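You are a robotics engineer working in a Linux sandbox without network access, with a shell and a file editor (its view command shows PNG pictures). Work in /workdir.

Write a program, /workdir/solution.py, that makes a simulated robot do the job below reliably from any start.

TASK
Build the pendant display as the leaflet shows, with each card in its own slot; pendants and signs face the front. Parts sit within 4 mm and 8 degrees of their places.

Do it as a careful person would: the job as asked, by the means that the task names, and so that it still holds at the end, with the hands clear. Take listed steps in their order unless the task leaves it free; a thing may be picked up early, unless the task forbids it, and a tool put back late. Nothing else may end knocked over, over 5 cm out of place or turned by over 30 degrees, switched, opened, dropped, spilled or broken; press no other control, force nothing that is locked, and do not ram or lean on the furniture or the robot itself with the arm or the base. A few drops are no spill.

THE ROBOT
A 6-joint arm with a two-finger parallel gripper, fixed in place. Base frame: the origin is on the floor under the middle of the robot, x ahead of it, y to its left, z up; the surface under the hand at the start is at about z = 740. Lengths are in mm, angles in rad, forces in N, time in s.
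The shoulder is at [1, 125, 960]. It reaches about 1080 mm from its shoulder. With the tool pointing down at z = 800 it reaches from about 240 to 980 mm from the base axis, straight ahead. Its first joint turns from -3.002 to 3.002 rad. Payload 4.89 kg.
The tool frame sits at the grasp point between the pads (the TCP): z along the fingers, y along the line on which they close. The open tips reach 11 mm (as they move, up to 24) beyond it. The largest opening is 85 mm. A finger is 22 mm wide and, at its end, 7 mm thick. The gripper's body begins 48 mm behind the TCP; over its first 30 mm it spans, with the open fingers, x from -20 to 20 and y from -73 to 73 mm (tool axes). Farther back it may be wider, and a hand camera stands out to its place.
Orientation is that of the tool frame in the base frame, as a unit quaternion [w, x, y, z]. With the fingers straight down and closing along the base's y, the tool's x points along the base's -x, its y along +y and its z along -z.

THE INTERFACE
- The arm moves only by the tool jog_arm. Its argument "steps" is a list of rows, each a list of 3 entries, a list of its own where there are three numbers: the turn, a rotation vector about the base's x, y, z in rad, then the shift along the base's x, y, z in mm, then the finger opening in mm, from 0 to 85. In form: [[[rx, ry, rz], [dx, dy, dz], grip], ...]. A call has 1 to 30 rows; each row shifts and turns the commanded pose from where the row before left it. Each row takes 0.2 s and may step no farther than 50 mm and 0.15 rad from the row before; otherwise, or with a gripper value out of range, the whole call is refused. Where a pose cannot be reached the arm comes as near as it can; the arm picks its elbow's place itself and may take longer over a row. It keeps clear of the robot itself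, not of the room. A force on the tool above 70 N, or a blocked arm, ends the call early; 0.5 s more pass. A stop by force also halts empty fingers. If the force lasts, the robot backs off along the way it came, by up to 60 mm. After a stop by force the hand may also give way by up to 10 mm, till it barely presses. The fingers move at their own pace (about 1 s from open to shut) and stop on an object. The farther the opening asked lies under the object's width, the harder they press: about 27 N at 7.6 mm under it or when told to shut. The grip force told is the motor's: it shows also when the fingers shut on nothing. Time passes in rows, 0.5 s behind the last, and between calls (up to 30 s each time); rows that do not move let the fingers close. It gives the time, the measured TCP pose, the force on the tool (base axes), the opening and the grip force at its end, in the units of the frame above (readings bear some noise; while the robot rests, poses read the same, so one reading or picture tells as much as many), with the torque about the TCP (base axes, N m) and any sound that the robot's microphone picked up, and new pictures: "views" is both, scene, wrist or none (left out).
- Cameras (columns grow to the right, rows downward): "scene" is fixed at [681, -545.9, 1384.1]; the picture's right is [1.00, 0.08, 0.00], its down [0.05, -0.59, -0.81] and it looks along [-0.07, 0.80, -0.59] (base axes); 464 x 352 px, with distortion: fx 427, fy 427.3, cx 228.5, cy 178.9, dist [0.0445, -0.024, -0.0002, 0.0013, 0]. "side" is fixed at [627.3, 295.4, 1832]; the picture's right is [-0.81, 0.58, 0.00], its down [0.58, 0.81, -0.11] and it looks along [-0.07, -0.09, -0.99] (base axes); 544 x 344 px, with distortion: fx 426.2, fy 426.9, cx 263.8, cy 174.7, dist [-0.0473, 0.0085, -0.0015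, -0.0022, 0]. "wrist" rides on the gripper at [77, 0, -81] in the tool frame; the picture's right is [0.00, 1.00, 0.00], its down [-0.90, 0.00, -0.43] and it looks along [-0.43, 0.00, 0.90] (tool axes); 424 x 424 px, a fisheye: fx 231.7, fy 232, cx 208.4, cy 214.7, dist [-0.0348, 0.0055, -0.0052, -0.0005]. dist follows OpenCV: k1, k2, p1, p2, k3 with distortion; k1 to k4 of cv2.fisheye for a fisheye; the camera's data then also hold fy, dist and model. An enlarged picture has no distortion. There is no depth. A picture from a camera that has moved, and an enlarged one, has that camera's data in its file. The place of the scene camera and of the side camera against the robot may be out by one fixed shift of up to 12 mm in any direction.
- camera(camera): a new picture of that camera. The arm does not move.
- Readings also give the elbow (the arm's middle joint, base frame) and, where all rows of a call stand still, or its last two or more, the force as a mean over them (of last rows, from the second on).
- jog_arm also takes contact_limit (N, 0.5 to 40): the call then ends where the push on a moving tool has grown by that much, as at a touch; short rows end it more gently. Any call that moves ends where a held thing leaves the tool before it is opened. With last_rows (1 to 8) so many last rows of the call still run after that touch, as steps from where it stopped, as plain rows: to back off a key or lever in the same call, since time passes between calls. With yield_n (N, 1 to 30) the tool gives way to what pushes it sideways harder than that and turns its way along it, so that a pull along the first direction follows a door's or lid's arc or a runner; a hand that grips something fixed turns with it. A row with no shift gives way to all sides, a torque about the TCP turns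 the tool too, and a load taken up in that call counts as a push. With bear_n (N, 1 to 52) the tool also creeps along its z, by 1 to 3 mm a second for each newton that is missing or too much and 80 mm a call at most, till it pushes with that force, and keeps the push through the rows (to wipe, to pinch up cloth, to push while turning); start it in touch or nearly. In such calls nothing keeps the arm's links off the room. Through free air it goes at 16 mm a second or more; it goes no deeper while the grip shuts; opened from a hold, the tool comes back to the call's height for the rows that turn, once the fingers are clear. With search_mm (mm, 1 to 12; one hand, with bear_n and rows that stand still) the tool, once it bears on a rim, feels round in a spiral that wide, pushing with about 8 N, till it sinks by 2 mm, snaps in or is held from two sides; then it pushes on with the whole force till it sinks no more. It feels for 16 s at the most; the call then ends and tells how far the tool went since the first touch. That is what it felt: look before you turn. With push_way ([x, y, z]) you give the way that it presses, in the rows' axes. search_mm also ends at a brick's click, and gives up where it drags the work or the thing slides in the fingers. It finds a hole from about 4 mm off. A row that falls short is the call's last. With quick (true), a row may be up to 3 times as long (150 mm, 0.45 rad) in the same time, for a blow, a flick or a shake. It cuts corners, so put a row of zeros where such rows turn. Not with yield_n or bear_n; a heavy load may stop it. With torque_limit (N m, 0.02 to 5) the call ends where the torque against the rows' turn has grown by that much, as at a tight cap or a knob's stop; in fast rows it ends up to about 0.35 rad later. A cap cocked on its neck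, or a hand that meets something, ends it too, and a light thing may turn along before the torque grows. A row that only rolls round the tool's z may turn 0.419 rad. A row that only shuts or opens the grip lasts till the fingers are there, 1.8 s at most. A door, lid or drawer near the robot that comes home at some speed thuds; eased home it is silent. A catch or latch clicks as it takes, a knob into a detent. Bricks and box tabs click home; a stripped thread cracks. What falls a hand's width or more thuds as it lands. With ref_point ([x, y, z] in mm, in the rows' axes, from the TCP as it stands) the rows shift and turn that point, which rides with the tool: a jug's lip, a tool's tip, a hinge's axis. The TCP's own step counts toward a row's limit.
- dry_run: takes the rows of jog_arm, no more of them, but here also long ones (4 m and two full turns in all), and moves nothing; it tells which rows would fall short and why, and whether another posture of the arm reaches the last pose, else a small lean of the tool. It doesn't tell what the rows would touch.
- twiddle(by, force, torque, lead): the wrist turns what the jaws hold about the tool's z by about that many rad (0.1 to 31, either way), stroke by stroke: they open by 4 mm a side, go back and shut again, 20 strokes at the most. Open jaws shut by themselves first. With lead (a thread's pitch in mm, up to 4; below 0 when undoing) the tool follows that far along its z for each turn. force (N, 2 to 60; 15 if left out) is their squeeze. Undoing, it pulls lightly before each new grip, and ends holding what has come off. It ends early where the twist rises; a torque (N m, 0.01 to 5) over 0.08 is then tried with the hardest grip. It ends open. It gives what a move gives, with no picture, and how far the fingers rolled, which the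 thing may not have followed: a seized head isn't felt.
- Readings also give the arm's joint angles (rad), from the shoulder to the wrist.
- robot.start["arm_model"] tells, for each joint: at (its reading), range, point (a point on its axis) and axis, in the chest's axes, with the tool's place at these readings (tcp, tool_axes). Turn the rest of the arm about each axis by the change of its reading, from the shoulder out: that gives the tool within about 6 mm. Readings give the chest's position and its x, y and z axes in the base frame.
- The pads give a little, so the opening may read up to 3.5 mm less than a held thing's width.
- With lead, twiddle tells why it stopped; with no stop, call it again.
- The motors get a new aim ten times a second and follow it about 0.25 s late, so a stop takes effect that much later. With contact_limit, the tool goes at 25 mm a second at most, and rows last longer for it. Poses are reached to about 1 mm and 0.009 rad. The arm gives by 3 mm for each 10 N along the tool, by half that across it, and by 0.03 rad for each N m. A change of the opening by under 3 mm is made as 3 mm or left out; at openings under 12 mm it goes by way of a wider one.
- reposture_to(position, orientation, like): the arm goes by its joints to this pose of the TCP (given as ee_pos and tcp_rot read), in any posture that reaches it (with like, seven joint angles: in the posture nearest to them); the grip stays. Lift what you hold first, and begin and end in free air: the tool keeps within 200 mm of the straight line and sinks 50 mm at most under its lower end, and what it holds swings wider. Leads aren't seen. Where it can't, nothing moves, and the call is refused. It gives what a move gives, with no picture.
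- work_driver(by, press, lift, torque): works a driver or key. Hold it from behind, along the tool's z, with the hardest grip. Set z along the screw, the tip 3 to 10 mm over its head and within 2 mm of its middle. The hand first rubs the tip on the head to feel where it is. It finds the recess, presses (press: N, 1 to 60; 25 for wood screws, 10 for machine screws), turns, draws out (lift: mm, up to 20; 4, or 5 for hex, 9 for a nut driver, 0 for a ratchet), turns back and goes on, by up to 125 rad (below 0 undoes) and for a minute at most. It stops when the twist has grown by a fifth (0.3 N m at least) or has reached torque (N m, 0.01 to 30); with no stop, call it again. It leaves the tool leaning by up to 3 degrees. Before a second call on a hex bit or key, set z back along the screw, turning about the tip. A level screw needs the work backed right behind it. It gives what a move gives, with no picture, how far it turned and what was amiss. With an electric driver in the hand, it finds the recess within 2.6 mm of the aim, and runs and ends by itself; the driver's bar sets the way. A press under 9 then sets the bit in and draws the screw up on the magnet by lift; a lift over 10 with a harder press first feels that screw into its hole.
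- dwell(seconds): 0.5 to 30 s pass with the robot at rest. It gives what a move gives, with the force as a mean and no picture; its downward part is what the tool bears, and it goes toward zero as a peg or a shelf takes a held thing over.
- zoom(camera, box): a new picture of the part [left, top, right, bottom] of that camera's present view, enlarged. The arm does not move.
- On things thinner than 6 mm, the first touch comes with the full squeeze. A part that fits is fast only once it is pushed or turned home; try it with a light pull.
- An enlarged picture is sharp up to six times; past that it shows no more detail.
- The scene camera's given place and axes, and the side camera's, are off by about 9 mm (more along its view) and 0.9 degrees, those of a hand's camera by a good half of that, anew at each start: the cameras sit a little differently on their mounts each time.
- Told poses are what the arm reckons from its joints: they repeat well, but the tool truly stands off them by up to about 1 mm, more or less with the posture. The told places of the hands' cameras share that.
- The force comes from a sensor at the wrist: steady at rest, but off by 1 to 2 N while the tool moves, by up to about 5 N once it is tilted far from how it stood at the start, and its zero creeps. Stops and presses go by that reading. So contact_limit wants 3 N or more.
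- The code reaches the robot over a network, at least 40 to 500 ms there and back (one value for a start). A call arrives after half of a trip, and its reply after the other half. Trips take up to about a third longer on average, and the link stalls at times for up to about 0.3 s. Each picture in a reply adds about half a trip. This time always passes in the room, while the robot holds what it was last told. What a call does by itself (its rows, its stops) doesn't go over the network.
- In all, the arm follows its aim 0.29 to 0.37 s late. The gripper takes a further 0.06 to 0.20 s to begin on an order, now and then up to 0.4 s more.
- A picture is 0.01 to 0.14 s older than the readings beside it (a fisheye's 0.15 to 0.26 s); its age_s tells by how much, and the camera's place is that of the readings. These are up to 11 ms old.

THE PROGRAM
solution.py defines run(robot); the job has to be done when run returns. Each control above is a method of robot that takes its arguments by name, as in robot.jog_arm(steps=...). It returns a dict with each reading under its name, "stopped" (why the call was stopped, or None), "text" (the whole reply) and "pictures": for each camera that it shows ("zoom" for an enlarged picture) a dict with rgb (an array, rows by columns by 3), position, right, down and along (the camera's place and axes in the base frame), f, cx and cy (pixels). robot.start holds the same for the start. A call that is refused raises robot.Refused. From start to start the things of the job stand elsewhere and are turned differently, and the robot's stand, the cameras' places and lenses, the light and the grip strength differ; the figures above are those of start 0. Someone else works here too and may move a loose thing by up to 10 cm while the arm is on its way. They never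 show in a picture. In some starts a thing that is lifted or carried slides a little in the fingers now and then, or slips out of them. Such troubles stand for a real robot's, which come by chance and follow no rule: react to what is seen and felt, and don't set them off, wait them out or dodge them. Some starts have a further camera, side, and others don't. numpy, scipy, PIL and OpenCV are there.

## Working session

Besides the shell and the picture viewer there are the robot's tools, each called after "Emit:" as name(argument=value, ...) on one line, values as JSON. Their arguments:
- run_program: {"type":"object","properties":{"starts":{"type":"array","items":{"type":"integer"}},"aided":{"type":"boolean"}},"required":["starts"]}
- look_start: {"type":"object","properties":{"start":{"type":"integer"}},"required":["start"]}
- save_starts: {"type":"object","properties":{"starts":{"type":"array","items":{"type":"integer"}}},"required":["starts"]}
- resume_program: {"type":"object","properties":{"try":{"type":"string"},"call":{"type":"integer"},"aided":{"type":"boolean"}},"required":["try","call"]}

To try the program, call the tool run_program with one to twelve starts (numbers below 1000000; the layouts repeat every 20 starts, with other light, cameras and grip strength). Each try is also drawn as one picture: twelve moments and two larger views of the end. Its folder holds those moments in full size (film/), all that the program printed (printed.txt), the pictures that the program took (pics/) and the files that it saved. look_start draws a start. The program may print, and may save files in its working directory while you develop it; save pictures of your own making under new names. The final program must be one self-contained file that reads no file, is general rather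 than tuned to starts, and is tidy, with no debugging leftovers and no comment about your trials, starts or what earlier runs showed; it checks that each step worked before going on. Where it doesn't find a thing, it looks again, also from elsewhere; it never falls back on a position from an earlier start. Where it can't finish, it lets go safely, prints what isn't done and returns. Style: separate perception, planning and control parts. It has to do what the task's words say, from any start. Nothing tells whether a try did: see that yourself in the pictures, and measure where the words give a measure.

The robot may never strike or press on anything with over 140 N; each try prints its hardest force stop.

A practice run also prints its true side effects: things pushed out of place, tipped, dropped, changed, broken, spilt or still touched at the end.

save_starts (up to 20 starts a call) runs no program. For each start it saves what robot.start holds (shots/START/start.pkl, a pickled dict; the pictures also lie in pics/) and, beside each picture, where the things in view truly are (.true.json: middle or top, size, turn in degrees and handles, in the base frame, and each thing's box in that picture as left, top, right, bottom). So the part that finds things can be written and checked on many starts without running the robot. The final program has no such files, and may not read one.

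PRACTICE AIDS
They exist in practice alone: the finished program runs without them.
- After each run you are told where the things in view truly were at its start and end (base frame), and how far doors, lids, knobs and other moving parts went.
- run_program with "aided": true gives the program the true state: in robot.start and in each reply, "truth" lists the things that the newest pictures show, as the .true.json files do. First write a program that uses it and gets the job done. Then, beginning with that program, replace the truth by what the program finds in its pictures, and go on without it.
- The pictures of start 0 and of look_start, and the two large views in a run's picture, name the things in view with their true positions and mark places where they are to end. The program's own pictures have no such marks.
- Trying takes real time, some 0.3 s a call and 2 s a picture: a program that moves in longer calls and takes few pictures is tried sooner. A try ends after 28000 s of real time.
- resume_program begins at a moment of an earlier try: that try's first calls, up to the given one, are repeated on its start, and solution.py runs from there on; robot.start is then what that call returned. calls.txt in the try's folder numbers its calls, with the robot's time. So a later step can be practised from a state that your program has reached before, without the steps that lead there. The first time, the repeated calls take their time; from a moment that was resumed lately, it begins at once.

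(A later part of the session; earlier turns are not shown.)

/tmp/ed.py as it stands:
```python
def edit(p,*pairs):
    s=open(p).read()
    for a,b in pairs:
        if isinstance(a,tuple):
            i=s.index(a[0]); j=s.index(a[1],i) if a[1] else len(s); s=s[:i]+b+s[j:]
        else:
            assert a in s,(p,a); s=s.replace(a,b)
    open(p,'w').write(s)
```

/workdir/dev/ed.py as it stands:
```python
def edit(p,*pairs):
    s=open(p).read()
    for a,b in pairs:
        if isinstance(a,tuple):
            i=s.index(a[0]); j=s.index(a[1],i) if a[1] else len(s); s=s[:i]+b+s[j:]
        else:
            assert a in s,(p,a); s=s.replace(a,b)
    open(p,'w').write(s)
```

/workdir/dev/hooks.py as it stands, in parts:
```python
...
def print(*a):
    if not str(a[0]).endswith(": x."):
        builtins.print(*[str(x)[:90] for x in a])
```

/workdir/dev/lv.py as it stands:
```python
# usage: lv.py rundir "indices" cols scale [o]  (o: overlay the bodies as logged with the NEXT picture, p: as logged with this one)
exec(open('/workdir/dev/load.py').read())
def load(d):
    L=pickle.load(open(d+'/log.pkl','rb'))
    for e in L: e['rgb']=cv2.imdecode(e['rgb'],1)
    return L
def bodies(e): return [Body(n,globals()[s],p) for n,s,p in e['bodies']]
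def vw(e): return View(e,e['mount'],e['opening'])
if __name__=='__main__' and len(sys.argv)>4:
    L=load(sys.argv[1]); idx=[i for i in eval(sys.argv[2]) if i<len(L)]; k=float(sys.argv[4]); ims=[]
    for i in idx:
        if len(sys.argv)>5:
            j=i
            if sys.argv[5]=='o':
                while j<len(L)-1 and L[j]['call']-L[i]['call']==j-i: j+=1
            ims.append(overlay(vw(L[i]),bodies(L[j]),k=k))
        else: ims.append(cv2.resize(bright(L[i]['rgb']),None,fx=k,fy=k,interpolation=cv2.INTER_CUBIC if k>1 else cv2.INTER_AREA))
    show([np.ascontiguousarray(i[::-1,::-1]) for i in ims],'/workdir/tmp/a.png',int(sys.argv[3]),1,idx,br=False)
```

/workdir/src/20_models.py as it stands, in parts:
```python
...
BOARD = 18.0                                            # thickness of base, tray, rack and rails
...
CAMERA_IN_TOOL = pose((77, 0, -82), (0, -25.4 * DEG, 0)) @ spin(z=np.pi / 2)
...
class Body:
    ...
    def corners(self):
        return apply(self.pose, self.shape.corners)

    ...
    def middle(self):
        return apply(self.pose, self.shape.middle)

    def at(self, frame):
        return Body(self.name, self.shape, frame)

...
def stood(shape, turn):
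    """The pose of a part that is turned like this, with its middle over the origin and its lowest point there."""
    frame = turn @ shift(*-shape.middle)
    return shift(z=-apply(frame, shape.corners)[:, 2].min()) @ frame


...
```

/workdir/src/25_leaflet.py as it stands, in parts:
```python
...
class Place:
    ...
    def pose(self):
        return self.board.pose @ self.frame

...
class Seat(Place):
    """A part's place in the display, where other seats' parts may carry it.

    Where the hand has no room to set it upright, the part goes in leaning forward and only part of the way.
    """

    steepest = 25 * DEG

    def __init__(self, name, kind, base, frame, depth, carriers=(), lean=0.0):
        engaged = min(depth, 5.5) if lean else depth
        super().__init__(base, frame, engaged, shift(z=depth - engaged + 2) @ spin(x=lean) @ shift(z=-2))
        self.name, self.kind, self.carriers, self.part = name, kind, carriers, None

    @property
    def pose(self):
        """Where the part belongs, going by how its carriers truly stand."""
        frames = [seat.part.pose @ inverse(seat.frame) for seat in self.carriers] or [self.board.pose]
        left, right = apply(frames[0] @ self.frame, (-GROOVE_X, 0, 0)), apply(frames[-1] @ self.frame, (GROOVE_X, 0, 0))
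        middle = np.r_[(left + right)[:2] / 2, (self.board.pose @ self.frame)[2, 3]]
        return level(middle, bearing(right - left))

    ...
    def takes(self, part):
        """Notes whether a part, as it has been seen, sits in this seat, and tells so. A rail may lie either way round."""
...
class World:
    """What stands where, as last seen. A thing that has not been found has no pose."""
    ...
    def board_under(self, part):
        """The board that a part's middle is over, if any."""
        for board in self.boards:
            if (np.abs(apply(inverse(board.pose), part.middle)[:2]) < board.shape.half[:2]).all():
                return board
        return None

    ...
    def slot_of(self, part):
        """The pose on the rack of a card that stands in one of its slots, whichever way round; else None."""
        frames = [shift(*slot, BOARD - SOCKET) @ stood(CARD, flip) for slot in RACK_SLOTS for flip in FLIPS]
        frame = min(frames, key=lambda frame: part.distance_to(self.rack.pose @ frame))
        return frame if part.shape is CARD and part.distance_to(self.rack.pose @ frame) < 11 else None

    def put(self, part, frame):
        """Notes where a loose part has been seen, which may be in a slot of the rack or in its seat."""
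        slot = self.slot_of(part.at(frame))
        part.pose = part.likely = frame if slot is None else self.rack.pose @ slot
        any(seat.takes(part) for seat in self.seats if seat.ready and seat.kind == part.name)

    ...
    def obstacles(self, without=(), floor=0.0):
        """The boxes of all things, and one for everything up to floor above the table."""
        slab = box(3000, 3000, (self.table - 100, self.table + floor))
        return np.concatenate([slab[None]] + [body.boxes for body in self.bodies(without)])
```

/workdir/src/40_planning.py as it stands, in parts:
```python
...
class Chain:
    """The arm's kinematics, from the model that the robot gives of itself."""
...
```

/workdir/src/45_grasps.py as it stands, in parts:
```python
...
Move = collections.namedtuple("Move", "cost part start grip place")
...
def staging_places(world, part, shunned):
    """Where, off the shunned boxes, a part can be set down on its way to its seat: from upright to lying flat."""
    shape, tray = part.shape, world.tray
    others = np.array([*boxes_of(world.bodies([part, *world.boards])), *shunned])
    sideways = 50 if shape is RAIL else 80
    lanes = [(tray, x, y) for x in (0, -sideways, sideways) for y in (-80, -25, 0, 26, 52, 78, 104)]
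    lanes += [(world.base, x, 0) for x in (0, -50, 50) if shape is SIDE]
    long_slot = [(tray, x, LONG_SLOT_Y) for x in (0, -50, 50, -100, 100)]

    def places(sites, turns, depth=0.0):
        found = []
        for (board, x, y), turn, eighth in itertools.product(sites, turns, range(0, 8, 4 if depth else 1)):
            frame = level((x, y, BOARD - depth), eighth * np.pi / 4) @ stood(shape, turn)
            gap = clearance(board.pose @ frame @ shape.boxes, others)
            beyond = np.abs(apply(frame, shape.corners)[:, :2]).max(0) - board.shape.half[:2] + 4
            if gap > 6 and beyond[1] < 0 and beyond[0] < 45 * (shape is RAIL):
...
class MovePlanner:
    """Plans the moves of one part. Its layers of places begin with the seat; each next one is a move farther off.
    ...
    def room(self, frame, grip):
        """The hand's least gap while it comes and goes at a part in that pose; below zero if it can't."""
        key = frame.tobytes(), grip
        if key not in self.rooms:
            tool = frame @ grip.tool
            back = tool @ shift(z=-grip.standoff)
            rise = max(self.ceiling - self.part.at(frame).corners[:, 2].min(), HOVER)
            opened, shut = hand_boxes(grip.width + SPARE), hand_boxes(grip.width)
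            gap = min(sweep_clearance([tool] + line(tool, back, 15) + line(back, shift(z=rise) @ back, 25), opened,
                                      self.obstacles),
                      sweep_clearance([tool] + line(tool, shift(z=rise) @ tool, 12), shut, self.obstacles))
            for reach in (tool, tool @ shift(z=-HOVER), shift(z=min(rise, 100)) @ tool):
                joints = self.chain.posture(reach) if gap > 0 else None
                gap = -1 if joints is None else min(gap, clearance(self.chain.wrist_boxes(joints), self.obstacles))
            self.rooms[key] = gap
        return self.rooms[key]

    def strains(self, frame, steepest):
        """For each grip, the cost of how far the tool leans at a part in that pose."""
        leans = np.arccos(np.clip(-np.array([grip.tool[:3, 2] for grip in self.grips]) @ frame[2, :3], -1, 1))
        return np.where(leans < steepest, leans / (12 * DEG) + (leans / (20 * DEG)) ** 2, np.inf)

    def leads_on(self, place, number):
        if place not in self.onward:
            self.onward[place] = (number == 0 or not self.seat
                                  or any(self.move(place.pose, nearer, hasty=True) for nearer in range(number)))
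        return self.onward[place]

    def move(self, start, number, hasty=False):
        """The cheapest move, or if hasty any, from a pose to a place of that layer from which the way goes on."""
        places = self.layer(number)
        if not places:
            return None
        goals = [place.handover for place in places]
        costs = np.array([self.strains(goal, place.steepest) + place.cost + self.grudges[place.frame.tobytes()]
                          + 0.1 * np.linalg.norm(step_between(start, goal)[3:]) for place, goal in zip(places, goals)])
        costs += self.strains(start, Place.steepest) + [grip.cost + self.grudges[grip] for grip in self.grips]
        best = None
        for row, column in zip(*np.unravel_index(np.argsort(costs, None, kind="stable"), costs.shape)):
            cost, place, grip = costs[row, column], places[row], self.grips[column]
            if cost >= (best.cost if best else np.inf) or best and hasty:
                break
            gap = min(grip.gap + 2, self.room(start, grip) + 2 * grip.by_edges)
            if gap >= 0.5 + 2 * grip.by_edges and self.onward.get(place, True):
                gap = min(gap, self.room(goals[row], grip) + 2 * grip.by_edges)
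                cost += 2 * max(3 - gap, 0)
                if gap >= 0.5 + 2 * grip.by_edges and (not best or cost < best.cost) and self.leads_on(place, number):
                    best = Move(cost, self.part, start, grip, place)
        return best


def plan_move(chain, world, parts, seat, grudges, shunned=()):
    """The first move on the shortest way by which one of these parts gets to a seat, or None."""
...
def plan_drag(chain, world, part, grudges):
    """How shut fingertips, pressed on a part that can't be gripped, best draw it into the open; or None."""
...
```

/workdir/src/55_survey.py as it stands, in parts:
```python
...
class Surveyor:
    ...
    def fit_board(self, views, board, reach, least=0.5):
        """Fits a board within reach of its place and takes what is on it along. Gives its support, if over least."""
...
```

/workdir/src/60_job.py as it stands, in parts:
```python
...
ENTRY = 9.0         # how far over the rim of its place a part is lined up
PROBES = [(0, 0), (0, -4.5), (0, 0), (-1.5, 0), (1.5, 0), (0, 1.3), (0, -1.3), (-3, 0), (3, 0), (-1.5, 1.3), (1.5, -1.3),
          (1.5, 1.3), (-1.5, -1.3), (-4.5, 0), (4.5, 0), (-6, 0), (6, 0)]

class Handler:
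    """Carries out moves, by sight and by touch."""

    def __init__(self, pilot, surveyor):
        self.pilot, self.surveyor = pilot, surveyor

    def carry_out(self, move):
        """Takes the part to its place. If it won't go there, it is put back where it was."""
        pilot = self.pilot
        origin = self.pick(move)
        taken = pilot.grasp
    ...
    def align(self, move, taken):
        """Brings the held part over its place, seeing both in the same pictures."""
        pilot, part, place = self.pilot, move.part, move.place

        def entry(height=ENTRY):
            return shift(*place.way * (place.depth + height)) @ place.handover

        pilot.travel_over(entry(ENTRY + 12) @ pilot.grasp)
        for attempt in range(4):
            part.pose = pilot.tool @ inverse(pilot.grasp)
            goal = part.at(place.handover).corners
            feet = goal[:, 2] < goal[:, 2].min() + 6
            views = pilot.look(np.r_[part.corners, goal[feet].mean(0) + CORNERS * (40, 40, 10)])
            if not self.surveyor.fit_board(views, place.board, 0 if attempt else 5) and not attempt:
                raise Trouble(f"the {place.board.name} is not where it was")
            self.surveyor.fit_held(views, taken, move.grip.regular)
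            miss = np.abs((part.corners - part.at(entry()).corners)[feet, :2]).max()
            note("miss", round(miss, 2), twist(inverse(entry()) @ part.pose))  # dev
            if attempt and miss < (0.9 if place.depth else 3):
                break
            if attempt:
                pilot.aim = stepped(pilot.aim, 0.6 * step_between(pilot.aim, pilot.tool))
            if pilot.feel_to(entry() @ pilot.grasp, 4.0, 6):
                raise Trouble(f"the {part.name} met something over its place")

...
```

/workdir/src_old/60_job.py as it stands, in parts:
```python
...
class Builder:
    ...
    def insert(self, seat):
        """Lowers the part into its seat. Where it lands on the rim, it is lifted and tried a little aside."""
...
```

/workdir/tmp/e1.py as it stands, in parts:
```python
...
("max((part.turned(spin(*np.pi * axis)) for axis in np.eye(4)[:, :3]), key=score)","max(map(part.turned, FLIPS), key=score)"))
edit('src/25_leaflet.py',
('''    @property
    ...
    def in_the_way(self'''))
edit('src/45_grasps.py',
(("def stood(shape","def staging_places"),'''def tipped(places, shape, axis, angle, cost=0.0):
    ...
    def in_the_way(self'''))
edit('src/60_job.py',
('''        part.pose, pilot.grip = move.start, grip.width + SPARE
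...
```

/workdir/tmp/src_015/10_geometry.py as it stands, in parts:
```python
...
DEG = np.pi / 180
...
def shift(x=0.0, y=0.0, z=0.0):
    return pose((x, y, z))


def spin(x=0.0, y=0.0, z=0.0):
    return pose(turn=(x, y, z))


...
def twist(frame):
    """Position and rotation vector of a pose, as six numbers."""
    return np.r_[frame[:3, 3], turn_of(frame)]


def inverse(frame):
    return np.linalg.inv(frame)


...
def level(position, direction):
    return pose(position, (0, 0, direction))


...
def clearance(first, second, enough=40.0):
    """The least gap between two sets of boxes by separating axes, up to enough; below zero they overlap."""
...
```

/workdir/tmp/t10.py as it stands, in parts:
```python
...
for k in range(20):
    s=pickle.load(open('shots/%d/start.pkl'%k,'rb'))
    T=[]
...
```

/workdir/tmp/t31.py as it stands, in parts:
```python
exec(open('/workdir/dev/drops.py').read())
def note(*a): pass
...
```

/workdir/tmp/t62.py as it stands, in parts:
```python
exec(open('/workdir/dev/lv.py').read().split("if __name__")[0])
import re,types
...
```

View /workdir/tmp/a.png

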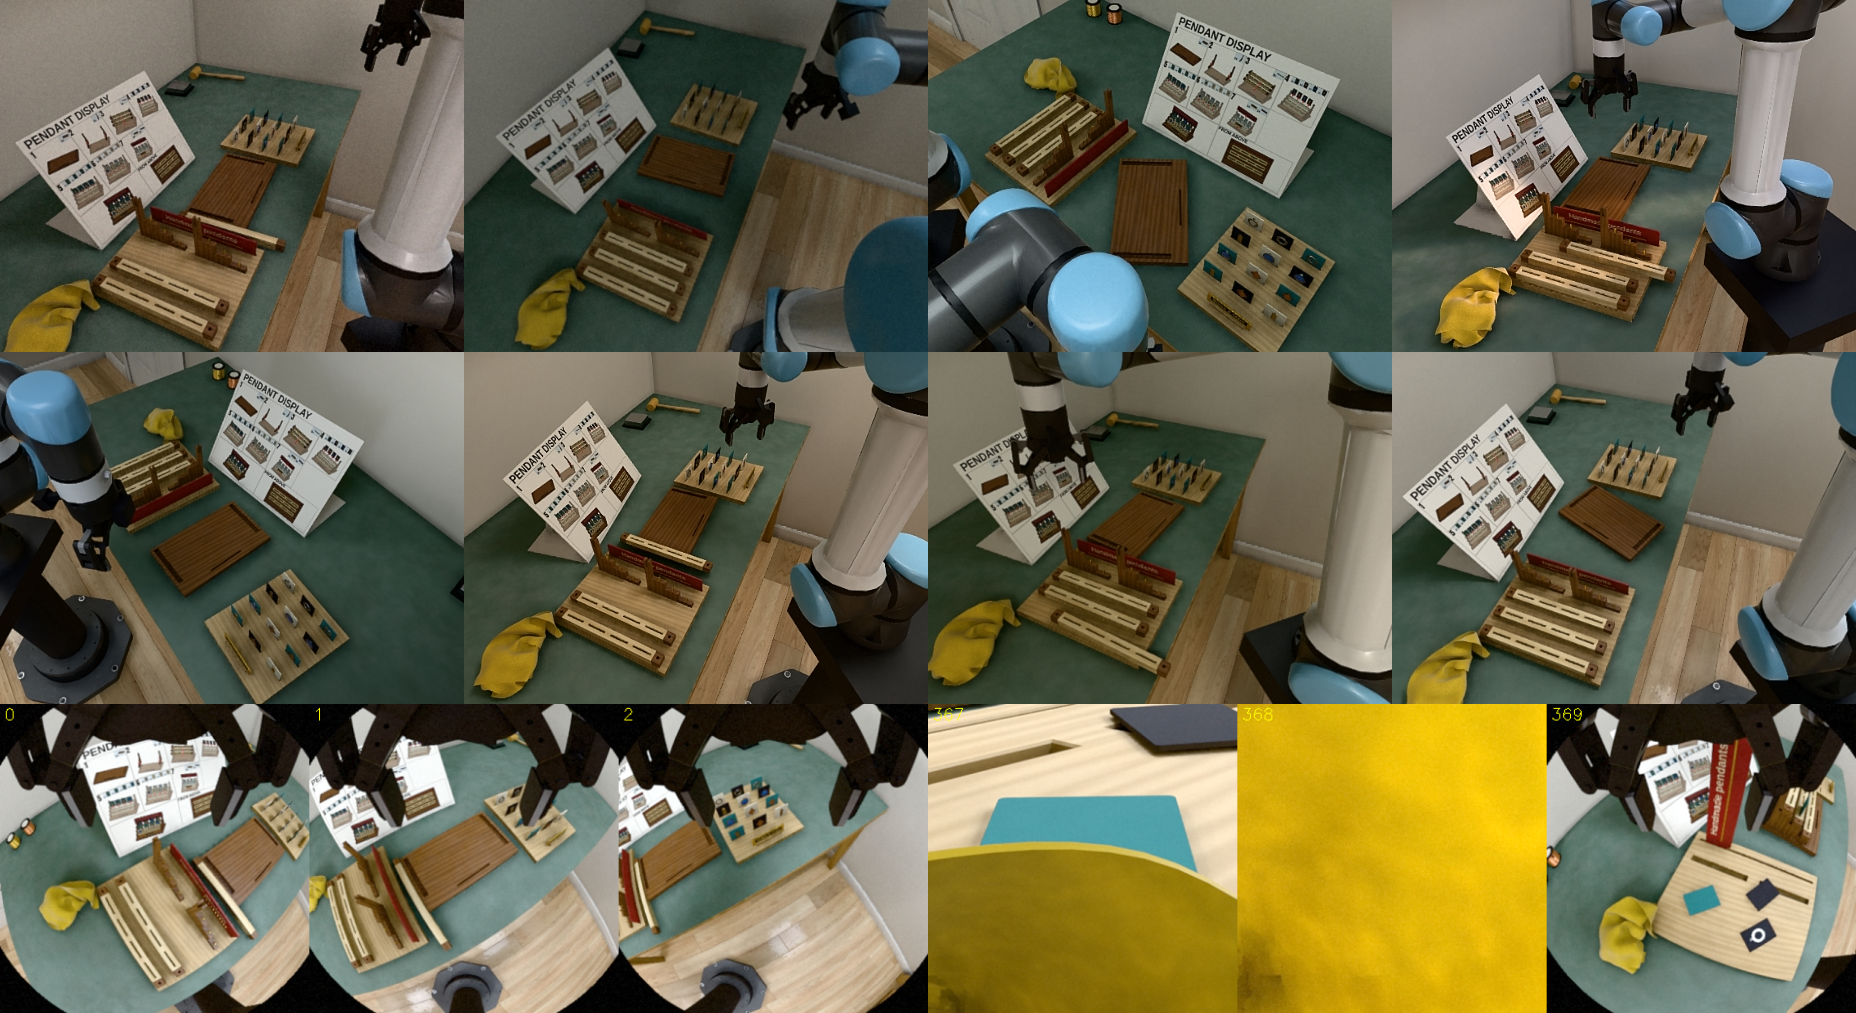

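```bash
cd /workdir; awk -F'[][|]' '$2>=1760 && $2<=1815' runs/016_start5/notes.txt | grep -v "STOP\|orient" | cut -c1-190; python3 dev/lv.py runs/016_start5 "[546,547,548,549,550,551,552,553,554,555,556,557,558,559,560]" 5 0.8 p
```

```text
[1760|545] pick nameplate [ 0.006  2.048 -3.537  0.063  0.     0.001]
[1762|546] pick nameplate [ 0.017 -0.287 -0.377 -0.022 -0.    -0.006]
[1764|546] grip 3.7 [ 0.4 -6.3 -1.3]
[1768|547] tray 0.8 [-1.118 -0.393  0.252 -0.     0.    -0.   ]
[1768|547] held 0.72 [-2.474 -0.001 -2.494 -0.008  0.035  0.007]
[1768|547] miss 0.67 [ 0.93  -0.344 77.421 -0.013 -0.032 -0.004]
[1770|548] tray 0.71 [ 0.47   1.134  0.9   -0.     0.     0.01 ]
[1770|548] held 0.79 [ 1.367  0.441  3.172 -0.008  0.193 -0.007]
[1770|548] miss 1.35 [ 0.197  0.67  -6.149  0.013 -0.154 -0.006]
[1772|549] tray 0.71 [-0.44   0.076  0.084 -0.    -0.    -0.   ]
[1772|549] held 0.83 [-2.767  0.144 -1.447 -0.001  0.028 -0.001]
[1772|549] miss 2.79 [-3.183  0.313  7.717 -0.003  0.171 -0.005]
[1774|550] tray 0.65 [ 0.77  -0.227  0.006 -0.    -0.    -0.001]
[1774|550] held 0.82 [ 0.899  0.38   2.949 -0.007  0.176 -0.006]
[1774|550] miss 2.71 [ 3.133  0.466 -5.785 -0.002 -0.148  0.011]
[1777|550] down (0, 0) True [-0.524 -0.24  -0.326  0.004  0.001 -0.001] -0.3 [-0.8 -5.9 -1.9]
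[1786|552] examine nameplate [(0.62)] [-2.304  0.801  5.014  0.055  0.124  0.023]
[1786|552] MOVE nameplate nameplate 2.8 Seat [  0. -68.   8.   0.   0.   0.] [-0.     0.    48.161  0.     3.142  0.   ] 3.0 0.16
[1789|553] pick nameplate [ 0.985  0.808 -0.12  -0.012  0.001 -0.037]
[1791|554] pick nameplate [ 0.849 -0.47  -0.198 -0.016  0.001  0.   ]
[1793|554] grip 2.8 [-0.3 -3.3 -1.2]
[1796|555] base 0.84 [-0.341  0.217  0.842  0.    -0.    -0.004]
[1796|555] held 0.72 [-0.004 -0.34  -0.007  0.003  0.     0.002]
[1796|555] miss 2.56 [ -1.591  24.857 173.549  -0.      0.001   0.003]
[1799|556] base 0.64 [-0.499 -0.715  0.907 -0.     0.     0.002]
[1799|556] held 0.83 [-0.036  0.067 -0.006 -0.     0.    -0.   ]
[1799|556] miss 3.62 [-1.065  3.077 -2.041  0.003  0.001  0.003]
[1801|557] base 0.62 [-0.008  0.04   0.135  0.    -0.    -0.002]
[1801|557] held 0.79 [-0.094  0.164 -0.014  0.001  0.     0.001]
[1801|557] miss 0.87 [-0.823  0.5   -0.522  0.002  0.001  0.004]
[1803|557] down (0, 0) True [-0.702 -0.087 -1.453 -0.002  0.002  0.001] -1.5 [ 0.3 -4.5 -0.2]
[1808|558] base 0.8 [ 2.543 -1.463  0.558 -0.     0.     0.001]
[1808|558] rival 0.37
[1808|558] SEATED nameplate 0.33 [ 2.415 -1.01  -0.105 -0.143  0.002 -0.003]
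[1813|560] examine nameplate [(0.6)] [-5.772  0.019  1.614 -0.029  0.064  0.019]
[1813|560] DRAG nameplate -15.222497207982265 [657.438 116.426 808.112   0.153   3.138  -0.   ] [54.74  -5.345  0.   ]
```

View /workdir/tmp/a.png

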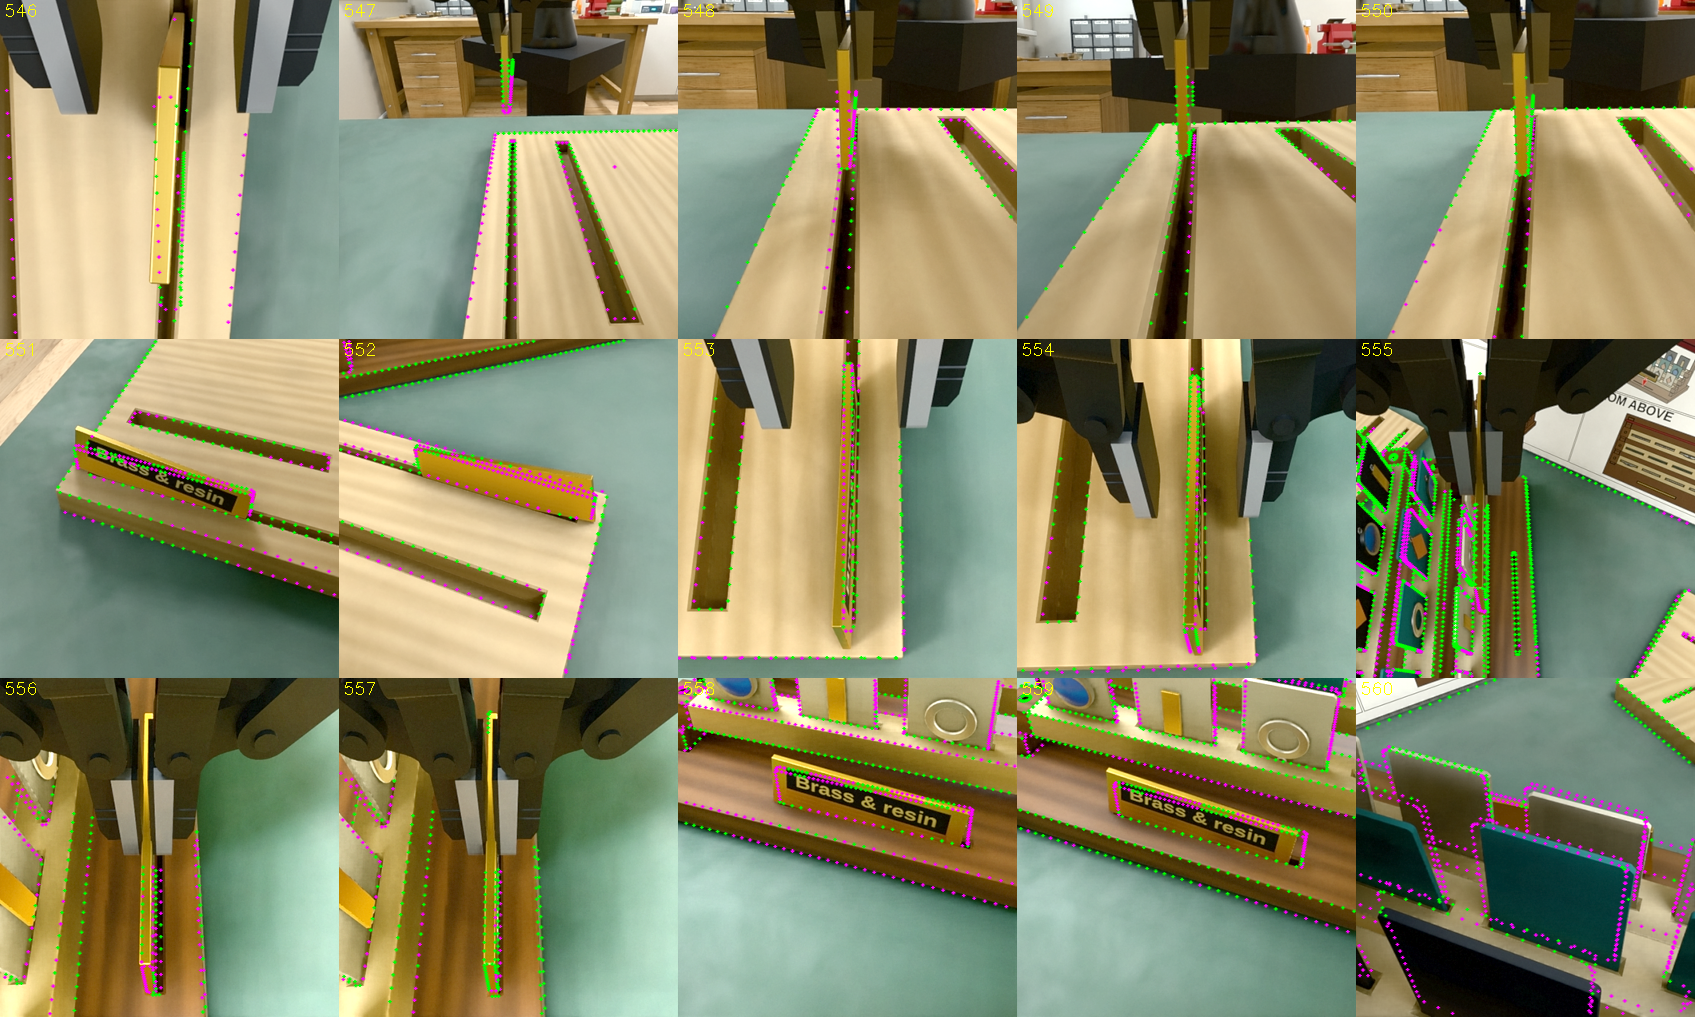

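```bash
cd /workdir; python3 - <<'EOF'
import sys; sys.path.insert(0,'/workdir/dev')
from ed import edit
edit('src/45_grasps.py',
('for x in (0, -50, 50, -100, 100)]','for x in (0, -45, 45, -85, 85)]'),
(('    def strains(self','    def leads_on'),
'''    def strains(self, frame, steepest):
        """For each grip, the cost of how far the tool leans, and how low the camera is, at a part in that pose."""
        tools = frame @ np.array([grip.tool for grip in self.grips])
        leans = np.arccos(np.clip(-tools[:, 2, 2], -1, 1))
        lowness = np.maximum(self.world.table + 60 - (tools @ CAMERA_IN_TOOL)[:, 2, 3], 0)
        return np.where(leans < steepest, leans / (12 * DEG) + (leans / (20 * DEG)) ** 2 + lowness / 5, np.inf)

'''))
edit('src/25_leaflet.py',
('''    steepest = 25 * DEG

''',''''''),
('''        self.name, self.kind, self.carriers, self.part = name, kind, carriers, None
''','''        self.name, self.kind, self.carriers, self.part = name, kind, carriers, None
        self.steepest = (50 if kind.endswith("card") else 25) * DEG
'''))
edit('src/60_job.py',
('''            if not self.surveyor.fit_board(views, place.board, 0 if attempt else 5) and not attempt:
''','''            if not self.surveyor.fit_board(views, place.board, 0 if attempt else 5) and place.depth and not attempt:
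'''),
(('PROBES = ','\n\nclass Handler'),'''PROBES = [(0, 0), (0, -4.5), (0, 0), (-1.5, 0), (1.5, 0), (0, 1.3), (0, -1.3), (-3, 0), (3, 0), (0, 2.6), (0, -2.6),
          (-1.5, 1.3), (1.5, -1.3), (1.5, 1.3), (-1.5, -1.3), (-4.5, 0), (4.5, 0), (-6, 0), (6, 0)]
'''))
EOF
cat tmp/t31.py | head -50
```

```text
exec(open('/workdir/dev/drops.py').read())
def note(*a): pass
for sh in (SIDE,RAIL,HEADER,NAMEPLATE,CARD):
    t=time.time(); print(len(grips_of(sh)),round(time.time()-t,1),end='; ')
def world_of(e):
    w=World(); B=bodies(e)
    for b in B:
        if b.name in('base','tray','rack','leaflet'): getattr(w,b.name).pose=b.pose
        else: w.parts.append(b)
    w.table=w.base.pose[2,3]; return w
def show_move(m,t):
    if not m: print('   None %.1fs'%(time.time()-t)); return
    lean=lambda f:round(np.arccos(-(f@m.grip.tool)[2,2])/DEG)
    print('   %.1fs'%(time.time()-t),round(m.cost,1),type(m.place).__name__,m.place.board.name,twist(m.place.frame).round(1),m.place.depth,'w',m.grip.width,'at',m.grip.tool[:3,3].round(),'lean',lean(m.start),lean(m.place.handover))
if __name__=='__main__':
  print()
  L=load('runs/011_start11'); chain=Chain(pickle.load(open('shots/11/start.pkl','rb'))); w=world_of(L[13])
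  spot=level((w.base.middle+w.rack.middle)/2*[1,1,0]+[-150,-60,w.table],0.7)
  for i,seat in enumerate(w.seats):
    part=[p for p in w.loose if p.name==seat.kind][0]; home=part.pose
    t=time.time(); m=plan_move(chain,w,[p for p in w.loose if p.name==seat.kind],seat,collections.Counter())
    if i not in (0,2,5,17,18): m.part.pose=seat.pose; seat.part=m.part; continue
    print(seat.name); show_move(m,t)
    for turn in [spin(x=np.pi/2)]+[spin(x=np.pi)]*(i==2)+[spin(y=np.pi/2)]*(i==0):
        part.pose=spot@stood(part.shape,turn); print('  lying',turn_of(turn).round(1))
        for _ in range(4):
            t=time.time(); m=plan_move(chain,w,[part],seat,collections.Counter()); show_move(m,t)
            if not m or m.place is seat: break
            part.pose=m.place.pose
    part.pose=seat.pose; seat.part=part
```

```bash
cd /workdir; cat dev/truth.py; cat > tmp/t64.py <<'EOF'
exec(open('/workdir/dev/lv.py').read().split("if __name__")[0])
def note(*a): pass
def world_of(e):
    w=World(); B=bodies(e)
    for b in B:
        if b.name in('base','tray','rack','leaflet'): getattr(w,b.name).pose=b.pose
        else: w.parts.append(b)
    w.table=w.base.pose[2,3]; return w
def tag(m):
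    lean=lambda f:round(np.arccos(-(f@m.grip.tool)[2,2])/DEG)
    return '%s%s(w%d %d>%d)'%('S' if isinstance(m.place,Seat) else m.place.board.name[0],'d'*bool(m.place.depth),m.grip.width,lean(m.start),lean(m.place.handover))
def first_world(d):
    L=load(d); e=[x for x in L if x['held']][0]; i=L.index(e) if 0 else [k for k,x in enumerate(L) if x is e][0]
    return world_of(L[i-1])
if __name__=='__main__':
  rng=np.random.default_rng(0); which=eval(sys.argv[1]); n=int(sys.argv[2])
  for d in sys.argv[3:]:
    k=int(d.split('start')[-1])%20
    chain=Chain(pickle.load(open('shots/%d/start.pkl'%k,'rb'))); w=first_world(d); print('==',d)
    for i,seat in enumerate(w.seats):
        part=[p for p in w.loose if p.name==seat.kind][0]; home=part.middle
        for _ in range(n*(i in which)):
            for _ in range(500):
                s=rng.uniform(0,0.7); c=home*(1-s)+seat.pose[:3,3]*s+rng.normal(0,40,3)
                part.pose=level((*c[:2],w.table),rng.uniform(-3,3))@stood(part.shape,spin(x=rng.choice([-1,1])*np.pi/2))
                b=w.board_under(part)
                if b: part.pose=shift(z=BOARD)@part.pose
                if clearance(shift(z=0.5)@part.boxes,w.obstacles([part]))>0: break
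            out='%s on %s %s: '%(seat.name,b.name if b else 'table',part.middle[:2].round()); t=time.time(); g=collections.Counter()
            for _ in range(6):
                m=plan_move(chain,w,[part],seat,g)
                if not m:
                    dr=g['drags']<3 and plan_drag(chain,w,part,g)
                    if not dr: out+=' NONE'; break
                    part.pose=shift(*dr.way)@part.pose; out+=' drag'; continue
                out+=' '+tag(m)
                if m.place is seat: break
                part.pose=m.place.pose
            print(out,'%.0fs'%(time.time()-t),flush=True)
        part.pose=seat.pose; seat.part=part
EOF
(timeout 560 python3 tmp/t64.py "[5,6,7,9,12,14]" 2 runs/016_start15 runs/016_start2 > tmp/o1.txt 2>&1 &  timeout 560 python3 tmp/t64.py "[17,18]" 4 runs/016_start15 runs/016_start2 runs/013_start10 > tmp/o2.txt 2>&1; wait); cat tmp/o1.txt tmp/o2.txt
```

```text
def truth_bodies(T):
    """dev only: bodies from the truth list"""
    out=[]
    for t in T:
        c=np.array(t['centre']); n=t['name']; yaw=t['yaw']*DEG
        sh={'display base':BASE,'stepped side':SIDE,'slotted rail':RAIL,'header sign':HEADER,'brass nameplate':NAMEPLATE}.get(n,CARD if 'card' in n else None)
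        if sh is None: continue
        if sh is SIDE: yaw+=np.pi/2
        f=level(c,yaw)@spin(x=(np.pi/2 if t['tilt']>60 else 0))@shift(*-sh.middle)
        out.append(Body(n,sh,f))
    return out
== runs/016_start15
black ring card on base [750. 162.]:  t(w44 20>20) Sd(w44 45>45) 1s
black ring card on base [679. 158.]:  NONE 10s
black diamond card on base [657. 101.]:  NONE 7s
black diamond card on base [659. 142.]:  NONE 9s
black round card on rack [877.  46.]:  t(w44 10>10) Sd(w44 45>45) 1s
black round card on base [701. 139.]:  NONE 8s
teal bar card on base [674.  96.]:  NONE 7s
teal bar card on base [653. 130.]:  NONE 11s
teal round card on rack [790.  68.]:  rd(w44 45>45) Sd(w2 0>0) 0s
teal round card on rack [725.  -8.]:  rd(w44 30>60) Sd(w2 0>0) 0s
white bar card on rack [753.  13.]:  rd(w44 30>60) Sd(w2 0>0) 0s
white bar card on table [630. -53.]:  Sd(w44 45>45) 0s
== runs/016_start2
black ring card on table [953. 144.]:  t(w44 0>0) rd(w44 60>30) Sd(w2 0>0) 1s
black ring card on base [693. 111.]:  NONE 11s
black diamond card on base [729.  77.]:  t(w44 20>20) Sd(w44 45>45) 1s
black diamond card on rack [722. -49.]:  t(w62 20>20) Sd(w44 45>45) 1s
black round card on rack [947. -53.]:  t(w62 0>0) Sd(w44 45>45) 1s
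black round card on rack [ 966. -104.]:  t(w62 20>20) Sd(w44 45>45) 1s
teal bar card on base [743. 106.]:  drag t(w44 0>0) Sd(w44 45>45) 2s
teal bar card on base [771.  98.]:  t(w44 10>10) Sd(w44 45>45) 1s
teal round card on base [686.  44.]:  rd(w44 45>45) Sd(w2 0>0) 0s
teal round card on rack [811.  -4.]:  Sd(w44 45>45) 0s
white bar card on rack [792. -57.]:  t(w44 0>0) Sd(w44 45>45) 1s
white bar card on rack [814.   8.]:  t(w44 0>0) rd(w44 45>45) Sd(w2 0>0) 1s
== runs/016_start15
header on tray [391. 299.]:  td(w58 45>45) td(w4 45>45) Sd(w4 0>0) 1s
header on base [584. 226.]:  td(w58 45>45) td(w4 45>45) Sd(w4 0>0) 1s
header on base [597. 174.]:  td(w58 45>45) td(w4 45>45) Sd(w4 0>0) 0s
header on base [574. 125.]:  td(w58 45>45) td(w4 45>45) Sd(w4 0>0) 0s
nameplate on rack [709. -25.]:  td(w32 45>45) td(w3 45>45) Sd(w3 0>9) 1s
nameplate on table [622.   0.]:  td(w32 45>45) td(w3 30>60) Sd(w3 0>9) 1s
nameplate on rack [704. -64.]:  td(w32 45>45) td(w3 30>60) Sd(w3 0>9) 1s
nameplate on rack [ 819. -103.]:  td(w32 45>45) td(w3 45>45) Sd(w3 0>9) 0s
== runs/016_start2
header on base [669. 145.]:  td(w58 45>45) td(w4 45>45) Sd(w4 0>0) 0s
header on base [620. 145.]:  td(w58 45>45) td(w4 45>45) Sd(w4 0>0) 0s
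header on base [646. 205.]:  td(w58 45>45) td(w4 45>45) Sd(w4 0>0) 0s
header on tray [553. 311.]:  td(w58 45>45) td(w4 45>45) Sd(w4 0>0) 0s
nameplate on rack [723. -70.]:  td(w32 45>45) td(w3 45>45) Sd(w3 0>9) 0s
nameplate on rack [ 810. -101.]:  td(w32 45>45) td(w3 45>45) Sd(w3 0>9) 0s
nameplate on rack [722. -51.]:  td(w32 45>45) td(w3 45>45) Sd(w3 0>9) 0s
nameplate on rack [ 849. -176.]:  td(w32 30>60) td(w3 45>45) Sd(w3 0>9) 0s
== runs/013_start10
header on base [499. 397.]:  td(w58 45>45) td(w4 45>45) Sd(w4 0>0) 2s
header on base [502. 370.]:  td(w58 45>45) td(w4 45>45) Sd(w4 0>0) 2s
header on base [596. 366.]:  td(w58 45>45) td(w4 45>45) Sd(w4 0>0) 2s
header on tray [424. 531.]:  td(w58 45>45) td(w4 45>45) Sd(w4 0>0) 0s
nameplate on base [683. 308.]:  drag td(w32 45>45) td(w3 45>45) Sd(w3 0>9) 2s
nameplate on base [624. 294.]:  NONE 17s
nameplate on base [637. 284.]:  drag td(w32 45>45) td(w3 45>45) Sd(w3 0>9) 3s
nameplate on rack [701. 172.]:  td(w32 45>45) td(w3 45>45) Sd(w3 0>9) 0s
```

```bash
cd /workdir; cat > tmp/t65.py <<'EOF'
exec(open('/workdir/tmp/t64.py').read().split("if __name__=='__main__':\n  rng")[0])
def state(d,i):
    L=load(d); w=world_of(L[i]); k=int(d.split('start')[-1])%20
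    for s in w.seats:
        if all(c.part for c in s.carriers): any(s.takes(p) for p in w.loose if p.name==s.kind)
    return Chain(pickle.load(open('shots/%d/start.pkl'%k,'rb'))),w
if __name__=='__main__':
  for d,i,name in eval(sys.argv[1]):
    chain,w=state('runs/'+d,i); seat=[s for s in w.seats if s.name==name][0]; part=[p for p in w.loose if p.name==name][0]
    print(name,twist(inverse(w.tray.pose)@part.pose),[p.name for p in w.loose]); out=''
    P=MovePlanner(chain,w,part,seat,collections.Counter(),()); print([len(l) for l in P.staging],'free grips',[(g.width,round(P.room(part.pose,g),1)) for g,s in zip(P.grips,P.strains(part.pose,66*DEG)) if s<99][:80:3])
    for _ in range(5):
        m=plan_move(chain,w,[part],seat,collections.Counter())
        if not m: out+=' NONE'; break
        out+=' '+tag(m)
        if m.place is seat: break
        part.pose=m.place.pose
    print(out)
EOF
python3 tmp/t65.py "[('016_start2',544,'header'),('016_start2',568,'header'),('016_start15',641,'nameplate'),('016_start15',641,'black ring card'),('016_start15',641,'black diamond card')]"; python3 dev/lv.py runs/016_start2 "[538,541,542,543]" 4 1 p
```

```text
header [  -4.785 -135.244   19.69     0.026    2.211    2.209] ['header', 'nameplate']
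[2, 20, 72] free grips [(np.float64(58.0), np.float64(0.4)), (np.float64(58.0), np.float64(0.4)), (np.float64(58.0), np.float64(0.4)), (np.float64(58.0), np.float64(0.4)), (np.float64(58.0), np.float64(0.4)), (np.float64(58.0), np.float64(0.4)), (np.float64(58.0), np.float64(0.4)), (np.float64(58.0), np.float64(0.4)), (np.float64(58.0), np.float64(0.4)), (np.float64(58.0), np.float64(0.0)), (np.float64(58.0), np.float64(0.4)), (np.float64(58.0), np.float64(0.4)), (np.float64(58.0), np.float64(0.4)), (np.float64(58.0), np.float64(0.4)), (np.float64(58.0), np.float64(0.4)), (np.float64(58.0), np.float64(0.4)), (np.float64(58.0), np.float64(0.4)), (np.float64(58.0), np.float64(0.4)), (np.float64(58.0), np.float64(0.4)), (np.float64(58.0), np.float64(0.4)), (np.float64(58.0), np.float64(0.4)), (np.float64(58.0), np.float64(0.4)), (np.float64(58.0), -1), (np.float64(58.0), np.float64(0.4)), (np.float64(58.0), np.float64(0.4)), (np.float64(58.0), np.float64(0.4)), (np.float64(58.0), np.float64(0.5))]
 NONE
header [  -0.402 -135.345   19.899    0.181    2.152    2.125] ['header', 'nameplate']
[2, 20, 72] free grips [(np.float64(58.0), -1), (np.float64(58.0), -1), (np.float64(58.0), -1), (np.float64(58.0), -1), (np.float64(58.0), -1), (np.float64(58.0), -1), (np.float64(58.0), -1), (np.float64(58.0), -1), (np.float64(58.0), -1), (np.float64(58.0), -1), (np.float64(58.0), -1), (np.float64(58.0), -1), (np.float64(58.0), -1), (np.float64(58.0), np.float64(0.0)), (np.float64(58.0), -1), (np.float64(58.0), -1), (np.float64(58.0), -1), (np.float64(58.0), -1), (np.float64(58.0), np.float64(0.0)), (np.float64(58.0), -1), (np.float64(58.0), -1), (np.float64(58.0), -1), (np.float64(58.0), -1), (np.float64(58.0), -1), (np.float64(58.0), -1), (np.float64(58.0), -1), (np.float64(58.0), np.float64(0.2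))]
 NONE
nameplate [ 41.471 -75.106  19.455  -1.394  -0.877   0.869] ['black diamond card', 'black ring card', 'nameplate']
[10, 20, 216] free grips [(np.float64(32.0), np.float64(0.5)), (np.float64(32.0), np.float64(0.5)), (np.float64(32.0), -1), (np.float64(32.0), -1), (np.float64(32.0), -1), (np.float64(32.0), np.float64(0.5)), (np.float64(32.0), np.float64(0.5)), (np.float64(32.0), -1), (np.float64(32.0), np.float64(0.5)), (np.float64(32.0), -1), (np.float64(32.0), -1), (np.float64(32.0), -1), (np.float64(32.0), -1), (np.float64(32.0), np.float64(0.5)), (np.float64(32.0), -1), (np.float64(32.0), np.float64(0.5)), (np.float64(32.0), np.float64(0.5)), (np.float64(32.0), -1), (np.float64(32.0), -1), (np.float64(32.0), -1), (np.float64(32.0), np.float64(0.5)), (np.float64(32.0), np.float64(0.5)), (np.float64(32.0), np.float64(0.5)), (np.float64(32.0), np.float64(0.5)), (np.float64(32.0), -1), (np.float64(32.0), -1), (np.float64(32.0), -1)]
 td(w32 45>45) td(w3 45>45) Sd(w3 0>9)
black ring card [-67.845  25.239  17.448  -1.481   0.562  -0.571] ['black diamond card', 'black ring card', 'nameplate']
[24, 700] free grips [(44, -1), (44, -1), (44, np.float64(0.1)), (44, np.float64(0.1)), (44, np.float64(0.1)), (44, np.float64(0.1)), (44, -1), (44, -1), (44, -1), (44, -1), (44, -1), (44, -1), (44, -1), (44, -1), (44, -1), (44, -1), (44, -1), (44, -1), (44, -1), (44, -1), (44, -1), (44, -1), (62, -1), (62, -1), (62, -1), (62, -1), (62, -1)]
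 NONE
black diamond card [-43.423 -59.595  18.217   0.557   1.914   1.892] ['black diamond card', 'black ring card', 'nameplate']
[24, 440] free grips [(44, -1), (44, -1), (44, -1), (44, -1), (44, -1), (44, -1), (44, -1), (44, -1), (44, -1), (44, -1), (44, -1), (44, -1), (44, -1), (44, -1), (44, -1), (44, -1), (44, -1), (44, -1), (44, -1), (44, -1), (44, -1), (44, -1), (62, -1), (62, -1), (62, -1), (62, -1), (62, -1)]
 NONE
```

View /workdir/tmp/a.png

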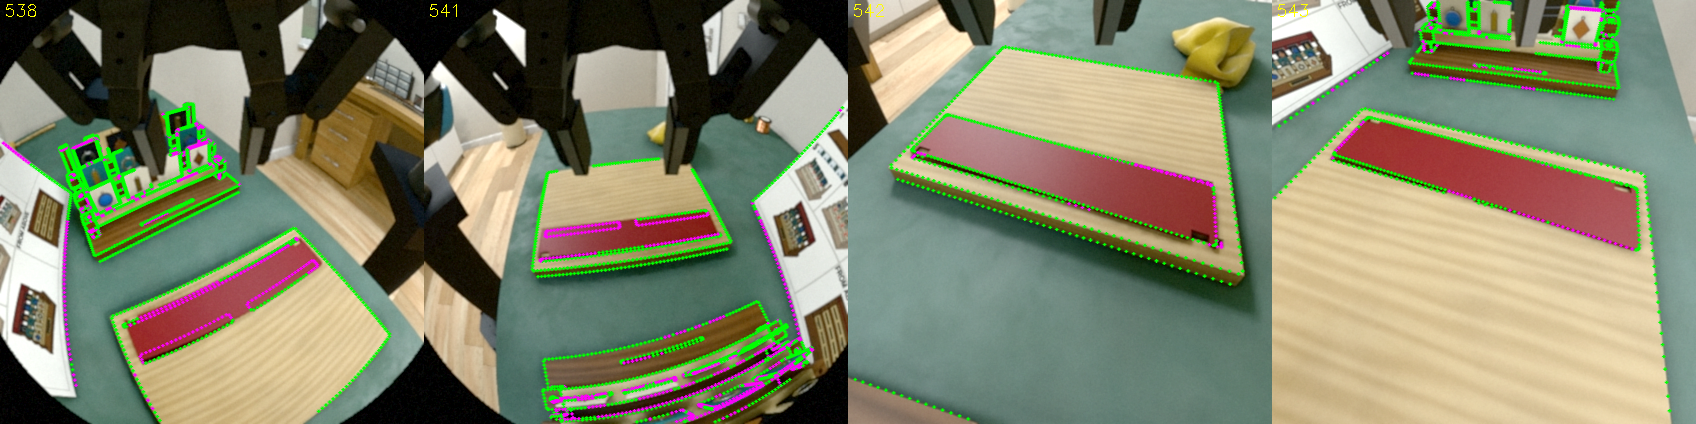

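```bash
cd /workdir; python3 - <<'EOF'
import sys; sys.path.insert(0,'/workdir/dev')
from ed import edit
edit('src/45_grasps.py',
('''            tool = frame @ grip.tool
            back =''','''            tool = shift(z=2.5 * grip.by_edges) @ frame @ grip.tool
            back ='''),
(('            gap = min(grip.gap + 2, self.room(start','                    best = Move('),
'''            gap = min(grip.gap + 2, self.room(start, grip))
            if gap >= 0.5 and self.onward.get(place, True):
                gap = min(gap, self.room(goals[row], grip))
                cost += 2 * max(3 - gap, 0)
                if gap >= 0.5 and (not best or cost < best.cost) and self.leads_on(place, number):
'''))
edit('src/25_leaflet.py',
('''        slot = self.slot_of(part.at(frame))
        part.pose = part.likely = frame if slot is None else self.rack.pose @ slot
''','''        seen = part.at(frame)
        slot, sunk = self.slot_of(seen), self.table + BOARD * bool(self.board_under(seen)) - seen.corners[:, 2].min()
        part.pose = part.likely = shift(z=sunk * (0 < sunk < 3)) @ frame if slot is None else self.rack.pose @ slot
'''))
EOF
sed -i 's/; P=MovePlanner.*$//; /P=MovePlanner/d' tmp/t65.py; python3 tmp/t65.py "[('016_start2',544,'header'),('016_start2',568,'header'),('016_start15',641,'nameplate'),('016_start15',641,'black ring card'),('016_start15',641,'black diamond card')]"; grep -n "1524|\|1526|\|1518|" runs/016_start2/notes.txt | cut -c1-150
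```

```text
header [  -4.785 -135.244   19.69     0.026    2.211    2.209] ['header', 'nameplate']
 td(w58 45>45) td(w4 45>45) Sd(w4 0>0)
header [  -0.402 -135.345   19.899    0.181    2.152    2.125] ['header', 'nameplate']
 td(w58 45>45) td(w4 45>45) Sd(w4 0>0)
nameplate [ 41.471 -75.106  19.455  -1.394  -0.877   0.869] ['black diamond card', 'black ring card', 'nameplate']
 td(w32 45>45) td(w3 45>45) Sd(w3 0>9)
black ring card [-67.845  25.239  17.448  -1.481   0.562  -0.571] ['black diamond card', 'black ring card', 'nameplate']
 Sd(w44 44>45)
black diamond card [-43.423 -59.595  18.217   0.557   1.914   1.892] ['black diamond card', 'black ring card', 'nameplate']
 Sd(w44 46>45)
1088:[1518|461] STOP stopped in row 11: the force on the tool changed by as muc [1.3 0.  2.2]
1089:[1518|461] down (6, 0) True [ 5.89   0.295 12.751 -0.003 -0.     0.002] 12.7 [1.3 0.  2.2]
1090:[1518|461] TROUBLE the white bar card does not go into its place
1091:[1524|463] rack 0.93 [-0.433  0.275  0.454 -0.     0.    -0.   ]
1092:[1524|463] TROUBLE there is no free way for the arm
1093:[1526|463] TROUBLE there is no free way for the arm
```

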